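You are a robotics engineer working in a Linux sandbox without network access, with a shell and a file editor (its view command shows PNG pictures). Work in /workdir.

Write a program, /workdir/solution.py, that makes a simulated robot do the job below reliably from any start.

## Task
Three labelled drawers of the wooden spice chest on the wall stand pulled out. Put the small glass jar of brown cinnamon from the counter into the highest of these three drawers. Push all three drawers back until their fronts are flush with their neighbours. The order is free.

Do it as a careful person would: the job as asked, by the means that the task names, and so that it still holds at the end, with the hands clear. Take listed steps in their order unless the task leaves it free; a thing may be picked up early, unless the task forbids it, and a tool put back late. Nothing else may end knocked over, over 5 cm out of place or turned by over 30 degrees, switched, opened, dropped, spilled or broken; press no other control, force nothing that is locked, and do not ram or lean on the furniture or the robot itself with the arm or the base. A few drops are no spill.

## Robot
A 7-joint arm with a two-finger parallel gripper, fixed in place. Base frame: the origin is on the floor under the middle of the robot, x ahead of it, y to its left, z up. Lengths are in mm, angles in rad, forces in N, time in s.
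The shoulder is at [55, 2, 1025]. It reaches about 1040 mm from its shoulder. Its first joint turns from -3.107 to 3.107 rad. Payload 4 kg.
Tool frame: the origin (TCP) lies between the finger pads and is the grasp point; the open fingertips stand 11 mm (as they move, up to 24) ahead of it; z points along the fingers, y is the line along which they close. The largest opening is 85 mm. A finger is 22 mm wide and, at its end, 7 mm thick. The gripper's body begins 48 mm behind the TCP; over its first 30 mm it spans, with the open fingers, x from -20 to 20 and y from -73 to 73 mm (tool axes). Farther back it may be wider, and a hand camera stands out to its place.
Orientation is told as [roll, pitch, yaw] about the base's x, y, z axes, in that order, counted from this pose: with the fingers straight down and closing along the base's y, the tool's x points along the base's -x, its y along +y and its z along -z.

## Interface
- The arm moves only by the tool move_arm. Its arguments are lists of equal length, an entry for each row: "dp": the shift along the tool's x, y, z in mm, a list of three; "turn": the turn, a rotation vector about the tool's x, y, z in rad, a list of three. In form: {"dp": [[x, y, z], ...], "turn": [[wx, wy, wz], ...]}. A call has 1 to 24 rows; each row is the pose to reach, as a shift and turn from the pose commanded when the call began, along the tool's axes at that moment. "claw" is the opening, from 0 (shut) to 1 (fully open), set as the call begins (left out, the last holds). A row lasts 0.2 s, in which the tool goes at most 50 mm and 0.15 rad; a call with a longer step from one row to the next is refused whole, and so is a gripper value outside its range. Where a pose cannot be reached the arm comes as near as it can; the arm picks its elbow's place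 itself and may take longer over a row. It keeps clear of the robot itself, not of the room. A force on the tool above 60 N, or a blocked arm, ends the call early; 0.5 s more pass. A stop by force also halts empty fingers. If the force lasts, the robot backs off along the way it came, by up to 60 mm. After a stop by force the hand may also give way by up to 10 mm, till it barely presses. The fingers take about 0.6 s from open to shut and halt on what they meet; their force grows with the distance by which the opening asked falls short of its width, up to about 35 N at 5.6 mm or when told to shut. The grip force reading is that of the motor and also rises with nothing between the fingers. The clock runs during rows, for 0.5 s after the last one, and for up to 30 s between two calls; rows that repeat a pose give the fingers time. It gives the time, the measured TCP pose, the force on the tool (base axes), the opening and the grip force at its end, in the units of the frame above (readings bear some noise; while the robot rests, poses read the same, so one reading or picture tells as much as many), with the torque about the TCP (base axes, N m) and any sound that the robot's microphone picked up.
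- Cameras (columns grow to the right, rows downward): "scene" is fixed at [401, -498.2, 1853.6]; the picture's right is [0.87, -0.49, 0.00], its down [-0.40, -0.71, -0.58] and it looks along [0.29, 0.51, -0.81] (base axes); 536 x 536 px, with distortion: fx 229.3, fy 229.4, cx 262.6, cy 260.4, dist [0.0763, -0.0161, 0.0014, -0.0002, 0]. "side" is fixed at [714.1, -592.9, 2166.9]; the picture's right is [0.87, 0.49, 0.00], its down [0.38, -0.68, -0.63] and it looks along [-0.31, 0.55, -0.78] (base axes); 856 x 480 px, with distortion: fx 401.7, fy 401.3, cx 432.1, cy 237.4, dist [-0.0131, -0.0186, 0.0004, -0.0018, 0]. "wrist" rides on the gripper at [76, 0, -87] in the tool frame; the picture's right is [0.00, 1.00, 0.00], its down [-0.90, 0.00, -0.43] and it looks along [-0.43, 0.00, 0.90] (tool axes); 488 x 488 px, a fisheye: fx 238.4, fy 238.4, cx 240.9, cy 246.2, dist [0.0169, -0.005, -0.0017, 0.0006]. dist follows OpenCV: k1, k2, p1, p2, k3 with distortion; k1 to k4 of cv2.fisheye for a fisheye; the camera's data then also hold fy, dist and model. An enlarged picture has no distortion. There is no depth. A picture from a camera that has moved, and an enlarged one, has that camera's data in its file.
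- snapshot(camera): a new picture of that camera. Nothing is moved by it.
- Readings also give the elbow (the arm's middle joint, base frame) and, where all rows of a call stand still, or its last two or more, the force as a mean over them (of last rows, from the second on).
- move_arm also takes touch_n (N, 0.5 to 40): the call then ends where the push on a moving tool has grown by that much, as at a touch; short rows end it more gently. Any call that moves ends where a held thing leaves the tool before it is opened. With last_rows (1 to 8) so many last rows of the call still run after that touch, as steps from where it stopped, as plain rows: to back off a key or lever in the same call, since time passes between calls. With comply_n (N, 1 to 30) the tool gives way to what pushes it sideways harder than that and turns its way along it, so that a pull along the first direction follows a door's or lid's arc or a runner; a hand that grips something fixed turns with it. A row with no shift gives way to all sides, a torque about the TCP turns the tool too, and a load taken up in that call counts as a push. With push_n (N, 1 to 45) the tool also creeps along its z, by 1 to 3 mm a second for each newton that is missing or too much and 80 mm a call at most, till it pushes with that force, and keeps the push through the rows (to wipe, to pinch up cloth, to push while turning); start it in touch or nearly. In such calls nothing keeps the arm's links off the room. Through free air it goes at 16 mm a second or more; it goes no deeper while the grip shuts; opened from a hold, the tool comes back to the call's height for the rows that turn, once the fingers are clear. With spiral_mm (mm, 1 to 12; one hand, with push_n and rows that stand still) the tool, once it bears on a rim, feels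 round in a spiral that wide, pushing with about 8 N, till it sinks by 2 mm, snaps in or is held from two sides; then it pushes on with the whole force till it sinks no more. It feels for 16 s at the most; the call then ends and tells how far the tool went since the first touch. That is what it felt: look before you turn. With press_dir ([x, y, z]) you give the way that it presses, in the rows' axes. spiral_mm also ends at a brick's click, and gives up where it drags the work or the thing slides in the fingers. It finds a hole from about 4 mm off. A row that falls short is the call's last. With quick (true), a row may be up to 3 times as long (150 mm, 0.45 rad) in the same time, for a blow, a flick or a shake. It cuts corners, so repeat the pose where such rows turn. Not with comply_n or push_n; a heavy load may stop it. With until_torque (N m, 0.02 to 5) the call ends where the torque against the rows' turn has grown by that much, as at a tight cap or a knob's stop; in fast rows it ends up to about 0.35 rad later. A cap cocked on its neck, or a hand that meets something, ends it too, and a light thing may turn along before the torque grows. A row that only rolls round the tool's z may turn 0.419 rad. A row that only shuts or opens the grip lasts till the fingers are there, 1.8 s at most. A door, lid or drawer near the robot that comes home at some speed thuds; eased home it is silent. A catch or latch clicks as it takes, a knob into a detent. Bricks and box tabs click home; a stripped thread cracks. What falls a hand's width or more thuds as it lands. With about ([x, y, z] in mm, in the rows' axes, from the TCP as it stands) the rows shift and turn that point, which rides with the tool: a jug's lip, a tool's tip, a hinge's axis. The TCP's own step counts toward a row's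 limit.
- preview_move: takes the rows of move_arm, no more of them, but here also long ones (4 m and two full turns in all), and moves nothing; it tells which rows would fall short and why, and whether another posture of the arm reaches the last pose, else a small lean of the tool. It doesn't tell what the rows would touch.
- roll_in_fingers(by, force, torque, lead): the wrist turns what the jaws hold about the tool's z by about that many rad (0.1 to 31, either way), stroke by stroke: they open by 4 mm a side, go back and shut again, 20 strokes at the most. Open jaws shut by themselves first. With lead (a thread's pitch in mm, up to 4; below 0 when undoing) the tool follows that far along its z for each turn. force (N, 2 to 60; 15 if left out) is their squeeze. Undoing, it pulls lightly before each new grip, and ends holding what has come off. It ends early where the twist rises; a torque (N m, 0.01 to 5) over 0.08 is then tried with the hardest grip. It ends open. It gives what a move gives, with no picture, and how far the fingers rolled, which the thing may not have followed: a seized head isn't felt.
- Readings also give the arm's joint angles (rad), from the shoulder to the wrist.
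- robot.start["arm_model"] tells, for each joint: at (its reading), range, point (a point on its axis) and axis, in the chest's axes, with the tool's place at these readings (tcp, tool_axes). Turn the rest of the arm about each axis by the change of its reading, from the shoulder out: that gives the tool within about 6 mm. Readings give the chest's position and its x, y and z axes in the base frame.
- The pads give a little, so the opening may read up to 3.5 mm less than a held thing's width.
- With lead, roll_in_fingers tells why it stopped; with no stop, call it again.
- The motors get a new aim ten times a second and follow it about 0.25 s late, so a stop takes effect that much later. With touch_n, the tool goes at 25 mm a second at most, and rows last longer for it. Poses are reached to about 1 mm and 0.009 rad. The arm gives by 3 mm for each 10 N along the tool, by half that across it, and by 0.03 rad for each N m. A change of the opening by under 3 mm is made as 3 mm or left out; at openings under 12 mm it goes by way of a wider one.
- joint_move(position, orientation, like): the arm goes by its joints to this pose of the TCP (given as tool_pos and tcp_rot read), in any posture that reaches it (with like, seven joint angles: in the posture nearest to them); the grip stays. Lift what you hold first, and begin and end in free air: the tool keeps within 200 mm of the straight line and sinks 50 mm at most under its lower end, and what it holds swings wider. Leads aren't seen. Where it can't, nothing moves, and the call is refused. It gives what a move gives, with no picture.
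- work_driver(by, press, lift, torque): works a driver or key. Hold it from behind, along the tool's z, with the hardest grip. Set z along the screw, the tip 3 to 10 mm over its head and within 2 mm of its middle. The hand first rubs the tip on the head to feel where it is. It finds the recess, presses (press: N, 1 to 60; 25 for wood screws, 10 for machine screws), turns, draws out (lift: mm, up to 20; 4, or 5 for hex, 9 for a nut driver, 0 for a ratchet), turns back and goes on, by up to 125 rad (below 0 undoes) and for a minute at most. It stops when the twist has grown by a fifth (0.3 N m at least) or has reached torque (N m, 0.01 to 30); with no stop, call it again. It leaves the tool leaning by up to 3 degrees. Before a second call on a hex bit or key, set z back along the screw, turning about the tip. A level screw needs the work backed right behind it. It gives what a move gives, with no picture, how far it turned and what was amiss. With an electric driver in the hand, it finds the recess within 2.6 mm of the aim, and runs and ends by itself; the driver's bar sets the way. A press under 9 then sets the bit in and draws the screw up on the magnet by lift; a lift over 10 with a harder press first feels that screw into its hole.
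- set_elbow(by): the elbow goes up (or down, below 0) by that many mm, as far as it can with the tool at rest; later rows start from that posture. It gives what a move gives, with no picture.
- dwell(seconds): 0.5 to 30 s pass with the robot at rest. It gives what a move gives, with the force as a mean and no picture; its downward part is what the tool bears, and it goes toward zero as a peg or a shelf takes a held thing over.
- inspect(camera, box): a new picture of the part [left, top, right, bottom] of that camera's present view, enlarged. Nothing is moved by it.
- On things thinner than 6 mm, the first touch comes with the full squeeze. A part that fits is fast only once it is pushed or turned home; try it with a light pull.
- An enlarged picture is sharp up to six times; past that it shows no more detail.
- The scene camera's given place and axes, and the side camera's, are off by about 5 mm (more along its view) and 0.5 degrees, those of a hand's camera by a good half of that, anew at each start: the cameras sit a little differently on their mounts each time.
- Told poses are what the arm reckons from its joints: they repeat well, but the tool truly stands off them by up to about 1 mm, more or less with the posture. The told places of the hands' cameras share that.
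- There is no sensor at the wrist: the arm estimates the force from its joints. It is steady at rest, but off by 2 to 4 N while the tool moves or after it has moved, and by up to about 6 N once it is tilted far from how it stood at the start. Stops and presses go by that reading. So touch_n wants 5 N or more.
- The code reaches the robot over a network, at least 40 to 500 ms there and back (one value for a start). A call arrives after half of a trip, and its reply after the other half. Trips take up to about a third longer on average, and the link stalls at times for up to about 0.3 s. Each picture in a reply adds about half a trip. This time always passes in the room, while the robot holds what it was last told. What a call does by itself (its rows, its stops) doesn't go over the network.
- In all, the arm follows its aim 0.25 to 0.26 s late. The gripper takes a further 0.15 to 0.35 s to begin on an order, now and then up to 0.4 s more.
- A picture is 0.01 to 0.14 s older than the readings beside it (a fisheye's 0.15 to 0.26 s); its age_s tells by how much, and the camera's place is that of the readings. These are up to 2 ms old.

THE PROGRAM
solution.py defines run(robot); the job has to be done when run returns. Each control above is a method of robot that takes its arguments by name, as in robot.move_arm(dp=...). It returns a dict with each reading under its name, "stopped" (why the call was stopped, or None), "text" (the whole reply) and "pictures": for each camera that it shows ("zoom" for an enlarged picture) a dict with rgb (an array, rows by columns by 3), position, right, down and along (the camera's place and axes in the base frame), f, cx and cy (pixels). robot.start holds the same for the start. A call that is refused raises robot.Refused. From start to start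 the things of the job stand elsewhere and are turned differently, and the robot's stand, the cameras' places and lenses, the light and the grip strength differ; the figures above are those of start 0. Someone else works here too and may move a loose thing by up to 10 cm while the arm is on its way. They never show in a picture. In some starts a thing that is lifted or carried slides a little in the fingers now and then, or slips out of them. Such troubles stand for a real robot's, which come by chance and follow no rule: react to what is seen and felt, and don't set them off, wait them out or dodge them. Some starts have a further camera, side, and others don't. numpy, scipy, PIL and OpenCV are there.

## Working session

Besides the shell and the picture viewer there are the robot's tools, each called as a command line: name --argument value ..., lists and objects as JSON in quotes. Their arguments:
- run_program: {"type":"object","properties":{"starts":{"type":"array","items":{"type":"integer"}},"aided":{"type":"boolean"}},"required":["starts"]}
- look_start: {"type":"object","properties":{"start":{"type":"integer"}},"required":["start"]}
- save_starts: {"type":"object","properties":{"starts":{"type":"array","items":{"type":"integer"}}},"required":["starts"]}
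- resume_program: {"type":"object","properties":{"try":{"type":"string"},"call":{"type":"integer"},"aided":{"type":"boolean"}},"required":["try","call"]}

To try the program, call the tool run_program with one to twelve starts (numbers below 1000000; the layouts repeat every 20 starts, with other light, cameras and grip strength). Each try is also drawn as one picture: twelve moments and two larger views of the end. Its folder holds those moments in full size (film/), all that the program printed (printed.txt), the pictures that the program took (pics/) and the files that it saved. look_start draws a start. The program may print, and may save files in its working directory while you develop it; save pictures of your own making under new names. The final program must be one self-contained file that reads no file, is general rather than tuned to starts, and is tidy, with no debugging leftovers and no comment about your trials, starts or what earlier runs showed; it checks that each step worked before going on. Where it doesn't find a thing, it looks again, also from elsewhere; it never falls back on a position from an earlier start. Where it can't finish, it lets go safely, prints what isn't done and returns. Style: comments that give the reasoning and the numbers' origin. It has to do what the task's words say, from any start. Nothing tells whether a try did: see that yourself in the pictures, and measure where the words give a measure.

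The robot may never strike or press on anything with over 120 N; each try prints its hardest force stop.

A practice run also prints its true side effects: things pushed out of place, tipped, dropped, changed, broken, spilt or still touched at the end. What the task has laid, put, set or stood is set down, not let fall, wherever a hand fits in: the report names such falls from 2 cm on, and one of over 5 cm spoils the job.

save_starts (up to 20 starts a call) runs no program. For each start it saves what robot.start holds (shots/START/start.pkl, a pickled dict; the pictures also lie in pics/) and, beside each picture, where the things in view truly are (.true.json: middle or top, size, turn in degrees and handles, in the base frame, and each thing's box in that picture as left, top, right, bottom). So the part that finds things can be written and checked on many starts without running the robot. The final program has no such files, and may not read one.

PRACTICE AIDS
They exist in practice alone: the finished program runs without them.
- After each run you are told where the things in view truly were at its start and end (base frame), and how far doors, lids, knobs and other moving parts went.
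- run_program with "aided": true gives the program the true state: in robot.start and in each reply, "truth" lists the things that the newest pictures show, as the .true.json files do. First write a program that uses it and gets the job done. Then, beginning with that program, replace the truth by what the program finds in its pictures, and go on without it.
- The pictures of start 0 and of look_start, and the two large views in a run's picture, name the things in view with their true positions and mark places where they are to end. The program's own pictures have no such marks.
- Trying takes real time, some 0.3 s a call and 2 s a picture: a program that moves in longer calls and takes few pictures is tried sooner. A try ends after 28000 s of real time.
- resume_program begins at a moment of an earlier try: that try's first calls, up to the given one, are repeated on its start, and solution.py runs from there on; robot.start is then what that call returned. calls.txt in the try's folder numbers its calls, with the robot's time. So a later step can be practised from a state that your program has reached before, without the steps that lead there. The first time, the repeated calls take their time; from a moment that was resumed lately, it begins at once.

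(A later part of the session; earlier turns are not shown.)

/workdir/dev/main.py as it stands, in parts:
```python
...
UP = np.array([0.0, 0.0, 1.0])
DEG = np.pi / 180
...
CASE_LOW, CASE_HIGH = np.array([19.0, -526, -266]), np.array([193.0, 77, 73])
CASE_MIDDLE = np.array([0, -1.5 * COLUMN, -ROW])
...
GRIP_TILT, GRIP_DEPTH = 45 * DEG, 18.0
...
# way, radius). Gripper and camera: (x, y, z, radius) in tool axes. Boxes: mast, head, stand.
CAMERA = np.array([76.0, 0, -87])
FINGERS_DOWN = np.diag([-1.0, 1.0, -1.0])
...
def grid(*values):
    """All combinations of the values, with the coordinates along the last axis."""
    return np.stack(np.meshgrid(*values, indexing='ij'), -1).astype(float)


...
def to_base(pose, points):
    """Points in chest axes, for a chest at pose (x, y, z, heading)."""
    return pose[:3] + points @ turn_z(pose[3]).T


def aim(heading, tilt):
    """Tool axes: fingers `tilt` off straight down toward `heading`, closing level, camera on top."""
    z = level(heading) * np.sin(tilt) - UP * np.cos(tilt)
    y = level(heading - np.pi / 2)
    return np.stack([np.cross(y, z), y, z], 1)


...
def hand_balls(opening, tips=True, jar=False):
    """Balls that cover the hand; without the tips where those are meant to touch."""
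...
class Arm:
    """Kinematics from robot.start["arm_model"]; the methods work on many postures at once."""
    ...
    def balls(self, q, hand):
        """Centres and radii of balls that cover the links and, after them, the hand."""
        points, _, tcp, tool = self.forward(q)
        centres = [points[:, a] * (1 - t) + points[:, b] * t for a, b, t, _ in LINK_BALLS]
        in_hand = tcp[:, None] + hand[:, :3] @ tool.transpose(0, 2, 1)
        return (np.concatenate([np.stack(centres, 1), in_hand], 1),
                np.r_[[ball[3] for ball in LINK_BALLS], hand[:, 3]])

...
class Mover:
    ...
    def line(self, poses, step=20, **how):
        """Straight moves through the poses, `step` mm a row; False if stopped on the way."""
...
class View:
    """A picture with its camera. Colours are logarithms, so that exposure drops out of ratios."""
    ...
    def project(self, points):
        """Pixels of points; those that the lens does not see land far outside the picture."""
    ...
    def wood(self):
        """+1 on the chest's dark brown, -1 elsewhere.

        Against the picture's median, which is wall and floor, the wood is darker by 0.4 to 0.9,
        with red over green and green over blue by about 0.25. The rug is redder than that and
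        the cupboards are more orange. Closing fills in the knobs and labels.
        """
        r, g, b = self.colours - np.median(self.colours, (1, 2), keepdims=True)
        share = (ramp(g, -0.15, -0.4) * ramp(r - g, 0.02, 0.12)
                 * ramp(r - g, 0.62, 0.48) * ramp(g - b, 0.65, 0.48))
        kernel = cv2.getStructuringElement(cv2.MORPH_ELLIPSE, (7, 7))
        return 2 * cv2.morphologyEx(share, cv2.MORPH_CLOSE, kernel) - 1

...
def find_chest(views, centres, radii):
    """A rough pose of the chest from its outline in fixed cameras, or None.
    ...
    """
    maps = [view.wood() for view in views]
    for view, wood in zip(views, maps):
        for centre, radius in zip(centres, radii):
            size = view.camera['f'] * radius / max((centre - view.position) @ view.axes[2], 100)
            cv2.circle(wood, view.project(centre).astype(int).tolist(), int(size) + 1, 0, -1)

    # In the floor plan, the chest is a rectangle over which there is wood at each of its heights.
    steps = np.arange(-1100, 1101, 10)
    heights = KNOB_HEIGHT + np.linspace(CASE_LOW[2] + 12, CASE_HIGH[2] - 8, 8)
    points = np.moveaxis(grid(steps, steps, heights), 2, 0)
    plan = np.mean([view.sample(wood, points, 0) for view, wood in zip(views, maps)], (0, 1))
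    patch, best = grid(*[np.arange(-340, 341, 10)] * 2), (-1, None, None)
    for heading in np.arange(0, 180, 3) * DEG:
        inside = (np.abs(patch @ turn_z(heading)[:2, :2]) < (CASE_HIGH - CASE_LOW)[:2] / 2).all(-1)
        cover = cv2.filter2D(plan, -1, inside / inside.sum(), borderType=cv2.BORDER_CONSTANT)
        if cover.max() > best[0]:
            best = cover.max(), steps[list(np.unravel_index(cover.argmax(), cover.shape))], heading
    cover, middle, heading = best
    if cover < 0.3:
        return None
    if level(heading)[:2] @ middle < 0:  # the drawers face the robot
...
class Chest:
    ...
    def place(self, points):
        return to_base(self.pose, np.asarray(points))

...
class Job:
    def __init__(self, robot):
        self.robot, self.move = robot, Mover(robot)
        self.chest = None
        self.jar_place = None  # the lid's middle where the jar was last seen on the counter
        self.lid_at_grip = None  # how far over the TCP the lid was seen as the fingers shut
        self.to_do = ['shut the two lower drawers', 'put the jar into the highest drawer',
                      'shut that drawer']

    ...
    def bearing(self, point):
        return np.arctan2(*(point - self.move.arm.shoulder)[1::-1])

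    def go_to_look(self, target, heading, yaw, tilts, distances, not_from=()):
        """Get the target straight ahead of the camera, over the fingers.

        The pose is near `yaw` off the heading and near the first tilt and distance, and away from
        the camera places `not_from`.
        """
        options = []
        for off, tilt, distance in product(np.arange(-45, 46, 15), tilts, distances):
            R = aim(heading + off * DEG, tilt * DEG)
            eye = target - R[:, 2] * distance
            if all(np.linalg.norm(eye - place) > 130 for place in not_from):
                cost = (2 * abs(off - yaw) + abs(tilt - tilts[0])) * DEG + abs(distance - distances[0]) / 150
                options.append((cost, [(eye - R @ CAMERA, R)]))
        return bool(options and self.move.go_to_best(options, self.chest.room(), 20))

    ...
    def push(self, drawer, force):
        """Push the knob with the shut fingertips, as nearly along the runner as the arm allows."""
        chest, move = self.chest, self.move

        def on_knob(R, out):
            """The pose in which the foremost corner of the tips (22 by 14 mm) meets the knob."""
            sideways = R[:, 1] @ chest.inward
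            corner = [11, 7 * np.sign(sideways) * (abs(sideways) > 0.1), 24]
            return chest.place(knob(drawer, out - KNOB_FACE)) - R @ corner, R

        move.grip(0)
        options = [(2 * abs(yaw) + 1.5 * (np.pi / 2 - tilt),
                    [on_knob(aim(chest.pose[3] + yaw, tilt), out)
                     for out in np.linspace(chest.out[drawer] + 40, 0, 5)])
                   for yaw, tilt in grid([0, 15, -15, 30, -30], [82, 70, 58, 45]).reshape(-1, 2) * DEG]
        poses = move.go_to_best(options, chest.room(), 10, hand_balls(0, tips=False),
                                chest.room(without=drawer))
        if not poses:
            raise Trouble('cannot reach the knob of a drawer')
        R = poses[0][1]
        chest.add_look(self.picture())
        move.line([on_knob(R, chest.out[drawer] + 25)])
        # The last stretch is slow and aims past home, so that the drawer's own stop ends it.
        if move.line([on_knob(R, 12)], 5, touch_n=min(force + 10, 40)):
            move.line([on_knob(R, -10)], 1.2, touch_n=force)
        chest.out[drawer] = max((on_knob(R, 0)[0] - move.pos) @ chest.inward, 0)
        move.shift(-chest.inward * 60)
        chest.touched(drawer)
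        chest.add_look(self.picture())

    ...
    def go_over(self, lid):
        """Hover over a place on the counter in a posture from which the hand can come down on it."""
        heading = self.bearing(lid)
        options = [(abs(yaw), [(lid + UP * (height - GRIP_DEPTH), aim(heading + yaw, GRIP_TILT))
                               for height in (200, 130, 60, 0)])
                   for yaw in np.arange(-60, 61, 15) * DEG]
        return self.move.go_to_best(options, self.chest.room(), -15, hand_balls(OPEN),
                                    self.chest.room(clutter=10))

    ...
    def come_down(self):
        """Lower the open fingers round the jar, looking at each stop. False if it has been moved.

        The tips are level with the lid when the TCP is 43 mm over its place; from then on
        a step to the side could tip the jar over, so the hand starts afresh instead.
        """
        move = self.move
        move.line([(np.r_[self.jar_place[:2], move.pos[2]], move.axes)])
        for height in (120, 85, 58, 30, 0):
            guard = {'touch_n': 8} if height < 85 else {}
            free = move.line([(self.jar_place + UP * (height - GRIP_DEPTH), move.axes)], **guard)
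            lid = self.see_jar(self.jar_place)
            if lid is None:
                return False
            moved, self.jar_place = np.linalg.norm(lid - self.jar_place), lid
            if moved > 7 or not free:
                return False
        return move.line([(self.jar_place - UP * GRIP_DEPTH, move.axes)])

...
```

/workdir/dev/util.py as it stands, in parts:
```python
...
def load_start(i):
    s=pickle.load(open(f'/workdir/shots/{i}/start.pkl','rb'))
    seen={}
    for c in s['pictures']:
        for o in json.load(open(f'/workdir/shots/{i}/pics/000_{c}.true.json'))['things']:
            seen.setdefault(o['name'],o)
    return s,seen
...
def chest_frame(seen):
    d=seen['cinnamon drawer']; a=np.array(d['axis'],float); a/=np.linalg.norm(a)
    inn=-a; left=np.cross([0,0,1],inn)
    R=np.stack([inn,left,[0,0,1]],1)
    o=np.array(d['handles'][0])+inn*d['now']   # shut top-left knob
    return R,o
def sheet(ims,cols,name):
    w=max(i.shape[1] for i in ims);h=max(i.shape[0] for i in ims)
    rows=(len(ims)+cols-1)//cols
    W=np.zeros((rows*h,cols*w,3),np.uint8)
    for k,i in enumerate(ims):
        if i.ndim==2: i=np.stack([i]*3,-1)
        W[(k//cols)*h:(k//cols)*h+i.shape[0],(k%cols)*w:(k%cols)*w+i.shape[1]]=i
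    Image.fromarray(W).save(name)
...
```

save_starts --starts '[40,41,42,43,44,45,46,47,48,49,50,51,52,53,54,55,56,57,58,59]'

```text
shots/40: start.pkl, pics/000_scene.true.json, pics/000_wrist.true.json, pics/000_side.true.json
shots/41: start.pkl, pics/000_scene.true.json, pics/000_wrist.true.json, pics/000_side.true.json
shots/42: start.pkl, pics/000_scene.true.json, pics/000_wrist.true.json, pics/000_side.true.json
shots/43: start.pkl, pics/000_scene.true.json, pics/000_wrist.true.json, pics/000_side.true.json
shots/44: start.pkl, pics/000_scene.true.json, pics/000_wrist.true.json, pics/000_side.true.json
shots/45: start.pkl, pics/000_scene.true.json, pics/000_wrist.true.json, pics/000_side.true.json
shots/46: start.pkl, pics/000_scene.true.json, pics/000_wrist.true.json, pics/000_side.true.json
shots/47: start.pkl, pics/000_scene.true.json, pics/000_wrist.true.json, pics/000_side.true.json
shots/48: start.pkl, pics/000_scene.true.json, pics/000_wrist.true.json, pics/000_side.true.json
shots/49: start.pkl, pics/000_scene.true.json, pics/000_wrist.true.json, pics/000_side.true.json
shots/50: start.pkl, pics/000_scene.true.json, pics/000_wrist.true.json, pics/000_side.true.json
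shots/51: start.pkl, pics/000_scene.true.json, pics/000_wrist.true.json, pics/000_side.true.json
shots/52: start.pkl, pics/000_scene.true.json, pics/000_wrist.true.json, pics/000_side.true.json
shots/53: start.pkl, pics/000_scene.true.json, pics/000_wrist.true.json, pics/000_side.true.json
shots/54: start.pkl, pics/000_scene.true.json, pics/000_wrist.true.json, pics/000_side.true.json
shots/55: start.pkl, pics/000_scene.true.json, pics/000_wrist.true.json, pics/000_side.true.json
shots/56: start.pkl, pics/000_scene.true.json, pics/000_wrist.true.json, pics/000_side.true.json
shots/57: start.pkl, pics/000_scene.true.json, pics/000_wrist.true.json, pics/000_side.true.json
shots/58: start.pkl, pics/000_scene.true.json, pics/000_wrist.true.json, pics/000_side.true.json
shots/59: start.pkl, pics/000_scene.true.json, pics/000_wrist.true.json, pics/000_side.true.json
```

save_starts --starts '[60,61,62,63,64,65,66,67,68,69,70,71,72,73,74,75,76,77,78,79]'

```text
shots/60: start.pkl, pics/000_scene.true.json, pics/000_wrist.true.json, pics/000_side.true.json
shots/61: start.pkl, pics/000_scene.true.json, pics/000_wrist.true.json, pics/000_side.true.json
shots/62: start.pkl, pics/000_scene.true.json, pics/000_wrist.true.json, pics/000_side.true.json
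shots/63: start.pkl, pics/000_scene.true.json, pics/000_wrist.true.json, pics/000_side.true.json
shots/64: start.pkl, pics/000_scene.true.json, pics/000_wrist.true.json, pics/000_side.true.json
shots/65: start.pkl, pics/000_scene.true.json, pics/000_wrist.true.json, pics/000_side.true.json
shots/66: start.pkl, pics/000_scene.true.json, pics/000_wrist.true.json, pics/000_side.true.json
shots/67: start.pkl, pics/000_scene.true.json, pics/000_wrist.true.json, pics/000_side.true.json
shots/68: start.pkl, pics/000_scene.true.json, pics/000_wrist.true.json, pics/000_side.true.json
shots/69: start.pkl, pics/000_scene.true.json, pics/000_wrist.true.json, pics/000_side.true.json
shots/70: start.pkl, pics/000_scene.true.json, pics/000_wrist.true.json, pics/000_side.true.json
shots/71: start.pkl, pics/000_scene.true.json, pics/000_wrist.true.json, pics/000_side.true.json
shots/72: start.pkl, pics/000_scene.true.json, pics/000_wrist.true.json, pics/000_side.true.json
shots/73: start.pkl, pics/000_scene.true.json, pics/000_wrist.true.json, pics/000_side.true.json
shots/74: start.pkl, pics/000_scene.true.json, pics/000_wrist.true.json, pics/000_side.true.json
shots/75: start.pkl, pics/000_scene.true.json, pics/000_wrist.true.json, pics/000_side.true.json
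shots/76: start.pkl, pics/000_scene.true.json, pics/000_wrist.true.json, pics/000_side.true.json
shots/77: start.pkl, pics/000_scene.true.json, pics/000_wrist.true.json, pics/000_side.true.json
shots/78: start.pkl, pics/000_scene.true.json, pics/000_wrist.true.json, pics/000_side.true.json
shots/79: start.pkl, pics/000_scene.true.json, pics/000_wrist.true.json, pics/000_side.true.json
```

save_starts --starts '[80,81,82,83,84,85,86,87,88,89,90,91,92,93,94,95,96,97,98,99]'

```text
shots/80: start.pkl, pics/000_scene.true.json, pics/000_wrist.true.json, pics/000_side.true.json
shots/81: start.pkl, pics/000_scene.true.json, pics/000_wrist.true.json, pics/000_side.true.json
shots/82: start.pkl, pics/000_scene.true.json, pics/000_wrist.true.json, pics/000_side.true.json
shots/83: start.pkl, pics/000_scene.true.json, pics/000_wrist.true.json, pics/000_side.true.json
shots/84: start.pkl, pics/000_scene.true.json, pics/000_wrist.true.json, pics/000_side.true.json
shots/85: start.pkl, pics/000_scene.true.json, pics/000_wrist.true.json, pics/000_side.true.json
shots/86: start.pkl, pics/000_scene.true.json, pics/000_wrist.true.json, pics/000_side.true.json
shots/87: start.pkl, pics/000_scene.true.json, pics/000_wrist.true.json, pics/000_side.true.json
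shots/88: start.pkl, pics/000_scene.true.json, pics/000_wrist.true.json, pics/000_side.true.json
shots/89: start.pkl, pics/000_scene.true.json, pics/000_wrist.true.json, pics/000_side.true.json
shots/90: start.pkl, pics/000_scene.true.json, pics/000_wrist.true.json, pics/000_side.true.json
shots/91: start.pkl, pics/000_scene.true.json, pics/000_wrist.true.json, pics/000_side.true.json
shots/92: start.pkl, pics/000_scene.true.json, pics/000_wrist.true.json, pics/000_side.true.json
shots/93: start.pkl, pics/000_scene.true.json, pics/000_wrist.true.json, pics/000_side.true.json
shots/94: start.pkl, pics/000_scene.true.json, pics/000_wrist.true.json, pics/000_side.true.json
shots/95: start.pkl, pics/000_scene.true.json, pics/000_wrist.true.json, pics/000_side.true.json
shots/96: start.pkl, pics/000_scene.true.json, pics/000_wrist.true.json, pics/000_side.true.json
shots/97: start.pkl, pics/000_scene.true.json, pics/000_wrist.true.json, pics/000_side.true.json
shots/98: start.pkl, pics/000_scene.true.json, pics/000_wrist.true.json, pics/000_side.true.json
shots/99: start.pkl, pics/000_scene.true.json, pics/000_wrist.true.json, pics/000_side.true.json
```

save_starts --starts '[100,101,102,103,104,105,106,107,108,109,110,111,112,113,114,115,116,117,118,119]'

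```text
shots/100: start.pkl, pics/000_scene.true.json, pics/000_wrist.true.json, pics/000_side.true.json
shots/101: start.pkl, pics/000_scene.true.json, pics/000_wrist.true.json, pics/000_side.true.json
shots/102: start.pkl, pics/000_scene.true.json, pics/000_wrist.true.json, pics/000_side.true.json
shots/103: start.pkl, pics/000_scene.true.json, pics/000_wrist.true.json, pics/000_side.true.json
shots/104: start.pkl, pics/000_scene.true.json, pics/000_wrist.true.json, pics/000_side.true.json
shots/105: start.pkl, pics/000_scene.true.json, pics/000_wrist.true.json, pics/000_side.true.json
shots/106: start.pkl, pics/000_scene.true.json, pics/000_wrist.true.json, pics/000_side.true.json
shots/107: start.pkl, pics/000_scene.true.json, pics/000_wrist.true.json, pics/000_side.true.json
shots/108: start.pkl, pics/000_scene.true.json, pics/000_wrist.true.json, pics/000_side.true.json
shots/109: start.pkl, pics/000_scene.true.json, pics/000_wrist.true.json, pics/000_side.true.json
shots/110: start.pkl, pics/000_scene.true.json, pics/000_wrist.true.json, pics/000_side.true.json
shots/111: start.pkl, pics/000_scene.true.json, pics/000_wrist.true.json, pics/000_side.true.json
shots/112: start.pkl, pics/000_scene.true.json, pics/000_wrist.true.json, pics/000_side.true.json
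shots/113: start.pkl, pics/000_scene.true.json, pics/000_wrist.true.json, pics/000_side.true.json
shots/114: start.pkl, pics/000_scene.true.json, pics/000_wrist.true.json, pics/000_side.true.json
shots/115: start.pkl, pics/000_scene.true.json, pics/000_wrist.true.json, pics/000_side.true.json
shots/116: start.pkl, pics/000_scene.true.json, pics/000_wrist.true.json, pics/000_side.true.json
shots/117: start.pkl, pics/000_scene.true.json, pics/000_wrist.true.json, pics/000_side.true.json
shots/118: start.pkl, pics/000_scene.true.json, pics/000_wrist.true.json, pics/000_side.true.json
shots/119: start.pkl, pics/000_scene.true.json, pics/000_wrist.true.json, pics/000_side.true.json
```

```bash
cd /workdir/dev && cat > t_coarse4.py <<'E'
from util import *
import sys
from multiprocessing import Pool
exec(open('main.py').read())
np.set_printoptions(precision=1,suppress=True,linewidth=200)
def one(i):
    s,seen=load_start(i)
    R,o=chest_frame(load_start(i%20)[1]); h=np.arctan2(R[1,0],R[0,0]); arm=Arm(s); row=[]
    c,r=arm.balls(np.array(s['joint angles']),hand_balls(85))
    for cams in (['scene'],['scene','side']):
        p=find_chest([View(s['pictures'][c_]) for c_ in cams],c[0],r)
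        row+=list(np.r_[((to_base(p,CASE_MIDDLE)-o-R@CASE_MIDDLE)@R)[:2],(p[3]-h)/DEG]) if p is not None else [np.nan]*3
    return row
if __name__=='__main__':
    with Pool(2) as p: E_=np.array(p.map(one,range(120)))
    for i,row in enumerate(E_):
        if not np.abs(row).max()<27 or not np.abs(row[[2,5]]).max()<4.5: print(i,row)
    print(np.nanquantile(E_,[0,.1,.5,.9,1],axis=0))
E
export OMP_NUM_THREADS=1 OPENBLAS_NUM_THREADS=1; time python3 t_coarse4.py
```

```text
13 [-44.   -1.1   1.4 -17.7  -5.9   4. ]
18 [-34.  -15.1   1.4  -8.   -9.6   0.6]
61 [-1371.   1020.8  -156.5    -2.      3.      0.3]
63 [-28.9  21.1  -8.4   4.   -5.    0.3]
66 [-28.7  -1.8   1.1 -20.   -8.3   3.2]
69 [ 32.  -12.5   0.    2.    2.1  -0.3]
70 [-32.  -16.1   0.9  -2.    0.6  -0.6]
72 [34.9 -0.5  0.4 12.3  9.   1.4]
82 [-30.1 -14.7  -0.3  -8.9  -6.4   0.6]
88 [-31.9  -2.2   2.  -18.    9.2  -2. ]
102 [-34.4  -8.1   0.   -6.1   0.3   0. ]
106 [-17.9 -25.6   7.2   2.4  -2.   -0.3]
109 [-27.8  16.2   2.9  -7.9   3.8   2. ]
110 [-36.   -3.6   0.6 -17.9  -0.7   2.3]
[[-1371.    -25.6  -156.5   -20.    -11.7    -2.9]
 [  -24.2   -12.5    -1.4   -11.9    -6.6    -1.1]
 [   -6.     -1.2     0.1    -2.3     1.      0.2]
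 [    8.1    11.2     1.7     6.      8.6     1.2]
 [   34.9  1020.8     7.2    16.5    18.8     4. ]]
real	0m56.496s
user	1m47.594s
sys	0m2.541s
```

```bash
cd /workdir/dev && cat > t_c5.py <<'E'
from util import *
exec(open('main.py').read())
ims=[];ws=[]
for i in (61,63,106,13):
    s,seen=load_start(i); v=View(s['pictures']['scene']); R,o=chest_frame(load_start(i%20)[1]); h=np.arctan2(R[1,0],R[0,0])
    im=s['pictures']['scene']['rgb'].copy(); w=np.stack([((v.wood()+1)*127).astype(np.uint8)]*3,-1).copy()
    cs=grid(*np.array([CASE_LOW,CASE_HIGH]).T).reshape(-1,3)
    hull=cv2.convexHull(v.project(to_base(np.r_[o,h],cs)).astype(np.int32))
    cv2.polylines(w,[hull],True,(0,255,0),1)
    m=cv2.fillConvexPoly(np.zeros(im.shape[:2],np.uint8),hull,1)>0
    r,g,b=v.colours-np.median(v.colours,(1,2),keepdims=True)
    print(i,[np.quantile(x[m],[.1,.5,.9]).round(2) for x in (g,r-g,g-b)])
    ims.append(cv2.resize(im,(400,400))); ws.append(cv2.resize(w,(400,400)))
sheet(ims+ws,4,'a.png')
E
python3 t_c5.py
```

```text
61 [array([-0.48, -0.31, -0.15]), array([0.08, 0.14, 0.17]), array([0.08, 0.14, 0.2 ])]
63 [array([-1.  , -0.71, -0.22]), array([0.03, 0.2 , 0.32]), array([0.08, 0.31, 0.44])]
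106 [array([-1.05, -0.68, -0.06]), array([0.03, 0.25, 0.33]), array([0.04, 0.22, 0.34])]
13 [array([-1.17, -0.83, -0.16]), array([-0.02,  0.26,  0.33]), array([-0.02,  0.25,  0.36])]
```

View /workdir/dev/a.png

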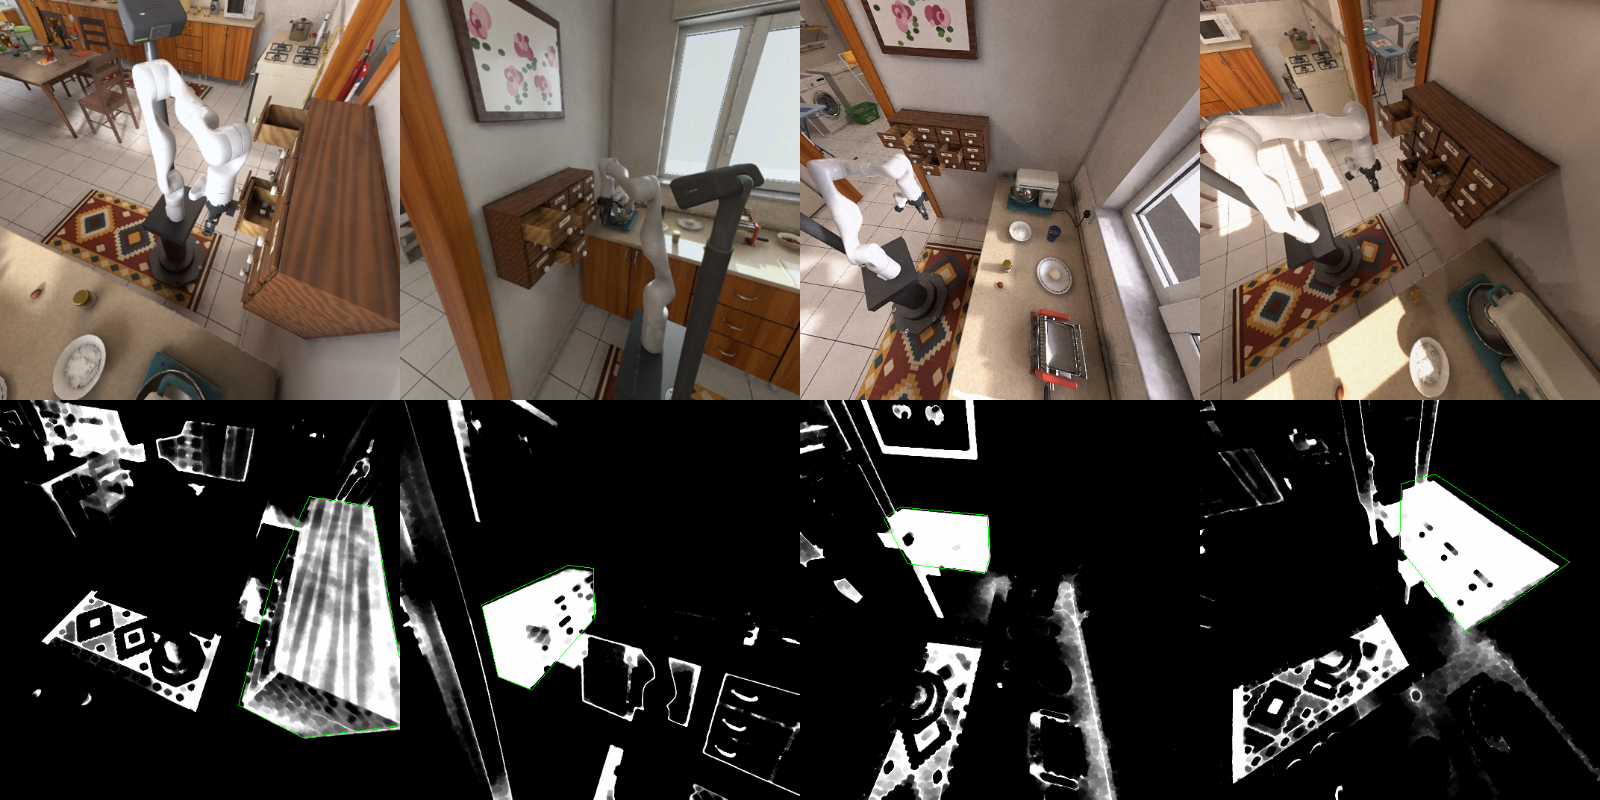

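```bash
cd /workdir/dev && python3 - <<'E'
s=open('main.py').read()
s=s.replace('''    patch, best = grid(*[np.arange(-340, 341, 10)] * 2), (-1, None, None)
''','''    plan[np.hypot(steps[:, None], steps) > REACH + 100] = -1  # the table's wood is much the same
    patch, best = grid(*[np.arange(-340, 341, 10)] * 2), (-1, None, None)
''')
s=s.replace("CAMERA = np.array([76.0, 0, -87])","REACH = 1040.0\nCAMERA = np.array([76.0, 0, -87])")
s=s.replace("steps = np.arange(-1100, 1101, 10)","steps = np.arange(-1200, 1201, 10)")
open('main.py','w').write(s)
E
export OMP_NUM_THREADS=1 OPENBLAS_NUM_THREADS=1; python3 t_coarse4.py | tail -5;  sed -i 's/ramp(g, -0.15, -0.4)/ramp(g, -0.05, -0.35)/' main.py; python3 t_coarse4.py
```

```text
[[-44.  -25.6  -8.4 -20.  -11.7  -2.9]
 [-23.1 -12.5  -1.4 -11.9  -6.6  -1.1]
 [ -6.   -1.2   0.2  -2.3   1.    0.2]
 [  8.1  11.1   1.7   6.    8.6   1.2]
 [ 34.9  24.9   7.2  16.5  18.8   4. ]]
13 [-44.   -1.1   1.4 -23.5 -10.    5.2]
18 [-34.  -15.1   1.4  -8.   -9.6   0.6]
40 [-19.8 -20.5   5.2 -18.8   9.7   0.3]
44 [-5.4 27.1 -6.3 -4.  16.7 -1.7]
66 [-30.1  -4.2   1.7 -18.7  -6.4   2.9]
69 [ 32.  -12.5   0.    0.    2.5   0.6]
70 [-32.  -16.1   0.9  -2.    0.6  -0.6]
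72 [34.9 -0.5  0.4 12.3  9.   1.4]
82 [-28.7 -15.4   0.9 -14.4 -13.7   3. ]
88 [-31.9  -2.2   2.  -28.    1.9   0.9]
102 [-34.4  -8.1   0.   -6.1   0.3   0. ]
106 [-17.9 -25.6   7.2   2.4   0.3   0. ]
109 [-27.8  16.2   2.9  -7.9   3.8   2. ]
110 [-36.   -3.6   0.6 -21.9  -1.3   2.6]
[[-44.  -25.6  -6.3 -28.  -16.3  -2.3]
 [-22.  -12.9  -1.2 -12.   -6.4  -0.9]
 [ -6.   -1.6   0.3  -3.6   0.9   0.3]
 [  8.   10.4   1.7   6.    8.6   1.3]
 [ 34.9  27.1   7.2  16.5  16.7   5.2]]
```

```bash
cd /workdir/dev && sed -i 's/ramp(g, -0.05, -0.35)/ramp(g, -0.1, -0.37)/; s/the wood is darker by 0.4 to 0.9/the wood is darker by 0.3 to 0.9/' main.py && sed "s/^exec(open('main.py').read())/exec(open('main.py').read().replace('    if cover < 0.3:','    if cover<0.6: print(\"cover\",round(cover,2),len(views))\\\\n    if cover < 0.3:'))/" t_coarse4.py > t_coarse5.py && export OMP_NUM_THREADS=1 OPENBLAS_NUM_THREADS=1 && python3 t_coarse5.py | tail -32
python3 - <<'E'
s=open('main.py').read()
s=s.replace('''        if move.line([on_knob(R, 12)], 5, touch_n=min(force + 10, 40)):
            move.line([on_knob(R, -10)], 1.2, touch_n=force)''','''        if move.line([on_knob(R, 6)], 5, touch_n=min(force + 10, 40)):
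            move.line([on_knob(R, -6 - 0.3 * force)], 0.7, touch_n=force)''')
s=s.replace("        # The last stretch is slow and aims past home, so that the drawer's own stop ends it.\n","        # The last stretch is slow, and the drawer's own stop ends it: it aims past home by the\n        # doubt in the chest's place and by the arm's give of 0.3 mm a newton.\n")
s=s.replace('''        self.lid_at_grip = None  #''','''        self.blocked = []  # tool axes with which the fingers met something beside the jar
        self.lid_at_grip = None  #''')
s=s.replace('''        heading = self.bearing(lid)
        options = [(abs(yaw), [(lid + UP * (height - GRIP_DEPTH), aim(heading + yaw, GRIP_TILT))
                               for height in (200, 130, 60, 0)])
                   for yaw in np.arange(-60, 61, 15) * DEG]
''','''        options = []
        for yaw in np.arange(-90, 91, 15) * DEG:
            R = aim(self.bearing(lid) + yaw, GRIP_TILT)
            alike = sum(abs(R[:, 1] @ other[:, 1]) > np.cos(40 * DEG) for other in self.blocked)
            options.append((abs(yaw) + 6 * alike,
                            [(lid + UP * (height - GRIP_DEPTH), R) for height in (200, 130, 60, 0)]))
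''')
s=s.replace('''            if moved > 7 or not free:
                return False
''','''            if moved > 7:
                return False
            if not free:
                self.blocked.append(move.axes)
                return False
''')
s=s.replace("looking at each stop. False if it has been moved.","looking at each stop. False if that fails.")
s=s.replace("""        The tips are level with the lid when the TCP is 43 mm over its place; from then on
        a step to the side could tip the jar over, so the hand starts afresh instead.""","""        The tips are level with the lid when the TCP is 43 mm over its place. A step to the side
        could then tip the jar over, so if it has been moved the hand starts afresh instead.""")
open('main.py','w').write(s)
E
cd ..; cat dev/main.py dev/wrap.py > solution.py; python3 -c "import solution"
```

```text
cover 0.58 1
cover 0.57 2
cover 0.51 2
cover 0.5 1
13 [-44.   -1.1   1.4 -23.5 -10.    5.2]
18 [-34.  -15.1   1.4  -8.   -9.6   0.6]
44 [-3.6 23.6 -5.4 -5.9 18.8 -2.9]
66 [-28.7  -1.8   1.1 -18.7  -6.4   2.9]
69 [ 32.  -12.5   0.    2.    2.1  -0.3]
70 [-32.  -16.1   0.9  -2.    0.6  -0.6]
72 [34.9 -0.5  0.4 12.3  9.   1.4]
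82 [-28.7 -15.4   0.9  -8.9  -6.4   0.6]
88 [-31.9  -2.2   2.  -28.    1.9   0.9]
102 [-34.4  -8.1   0.   -6.1   0.3   0. ]
106 [-17.9 -25.6   7.2   2.4  -2.   -0.3]
109 [-27.8  16.2   2.9  -7.9   3.8   2. ]
110 [-36.   -3.6   0.6 -17.9  -0.7   2.3]
[[-44.  -25.6  -5.4 -28.  -12.7  -2.9]
 [-22.2 -12.5  -1.1 -12.   -6.6  -0.9]
 [ -6.   -1.3   0.3  -2.9   1.    0.3]
 [  8.   10.4   1.6   6.    8.6   1.2]
 [ 34.9  24.9   7.2  16.5  18.8   5.2]]
```

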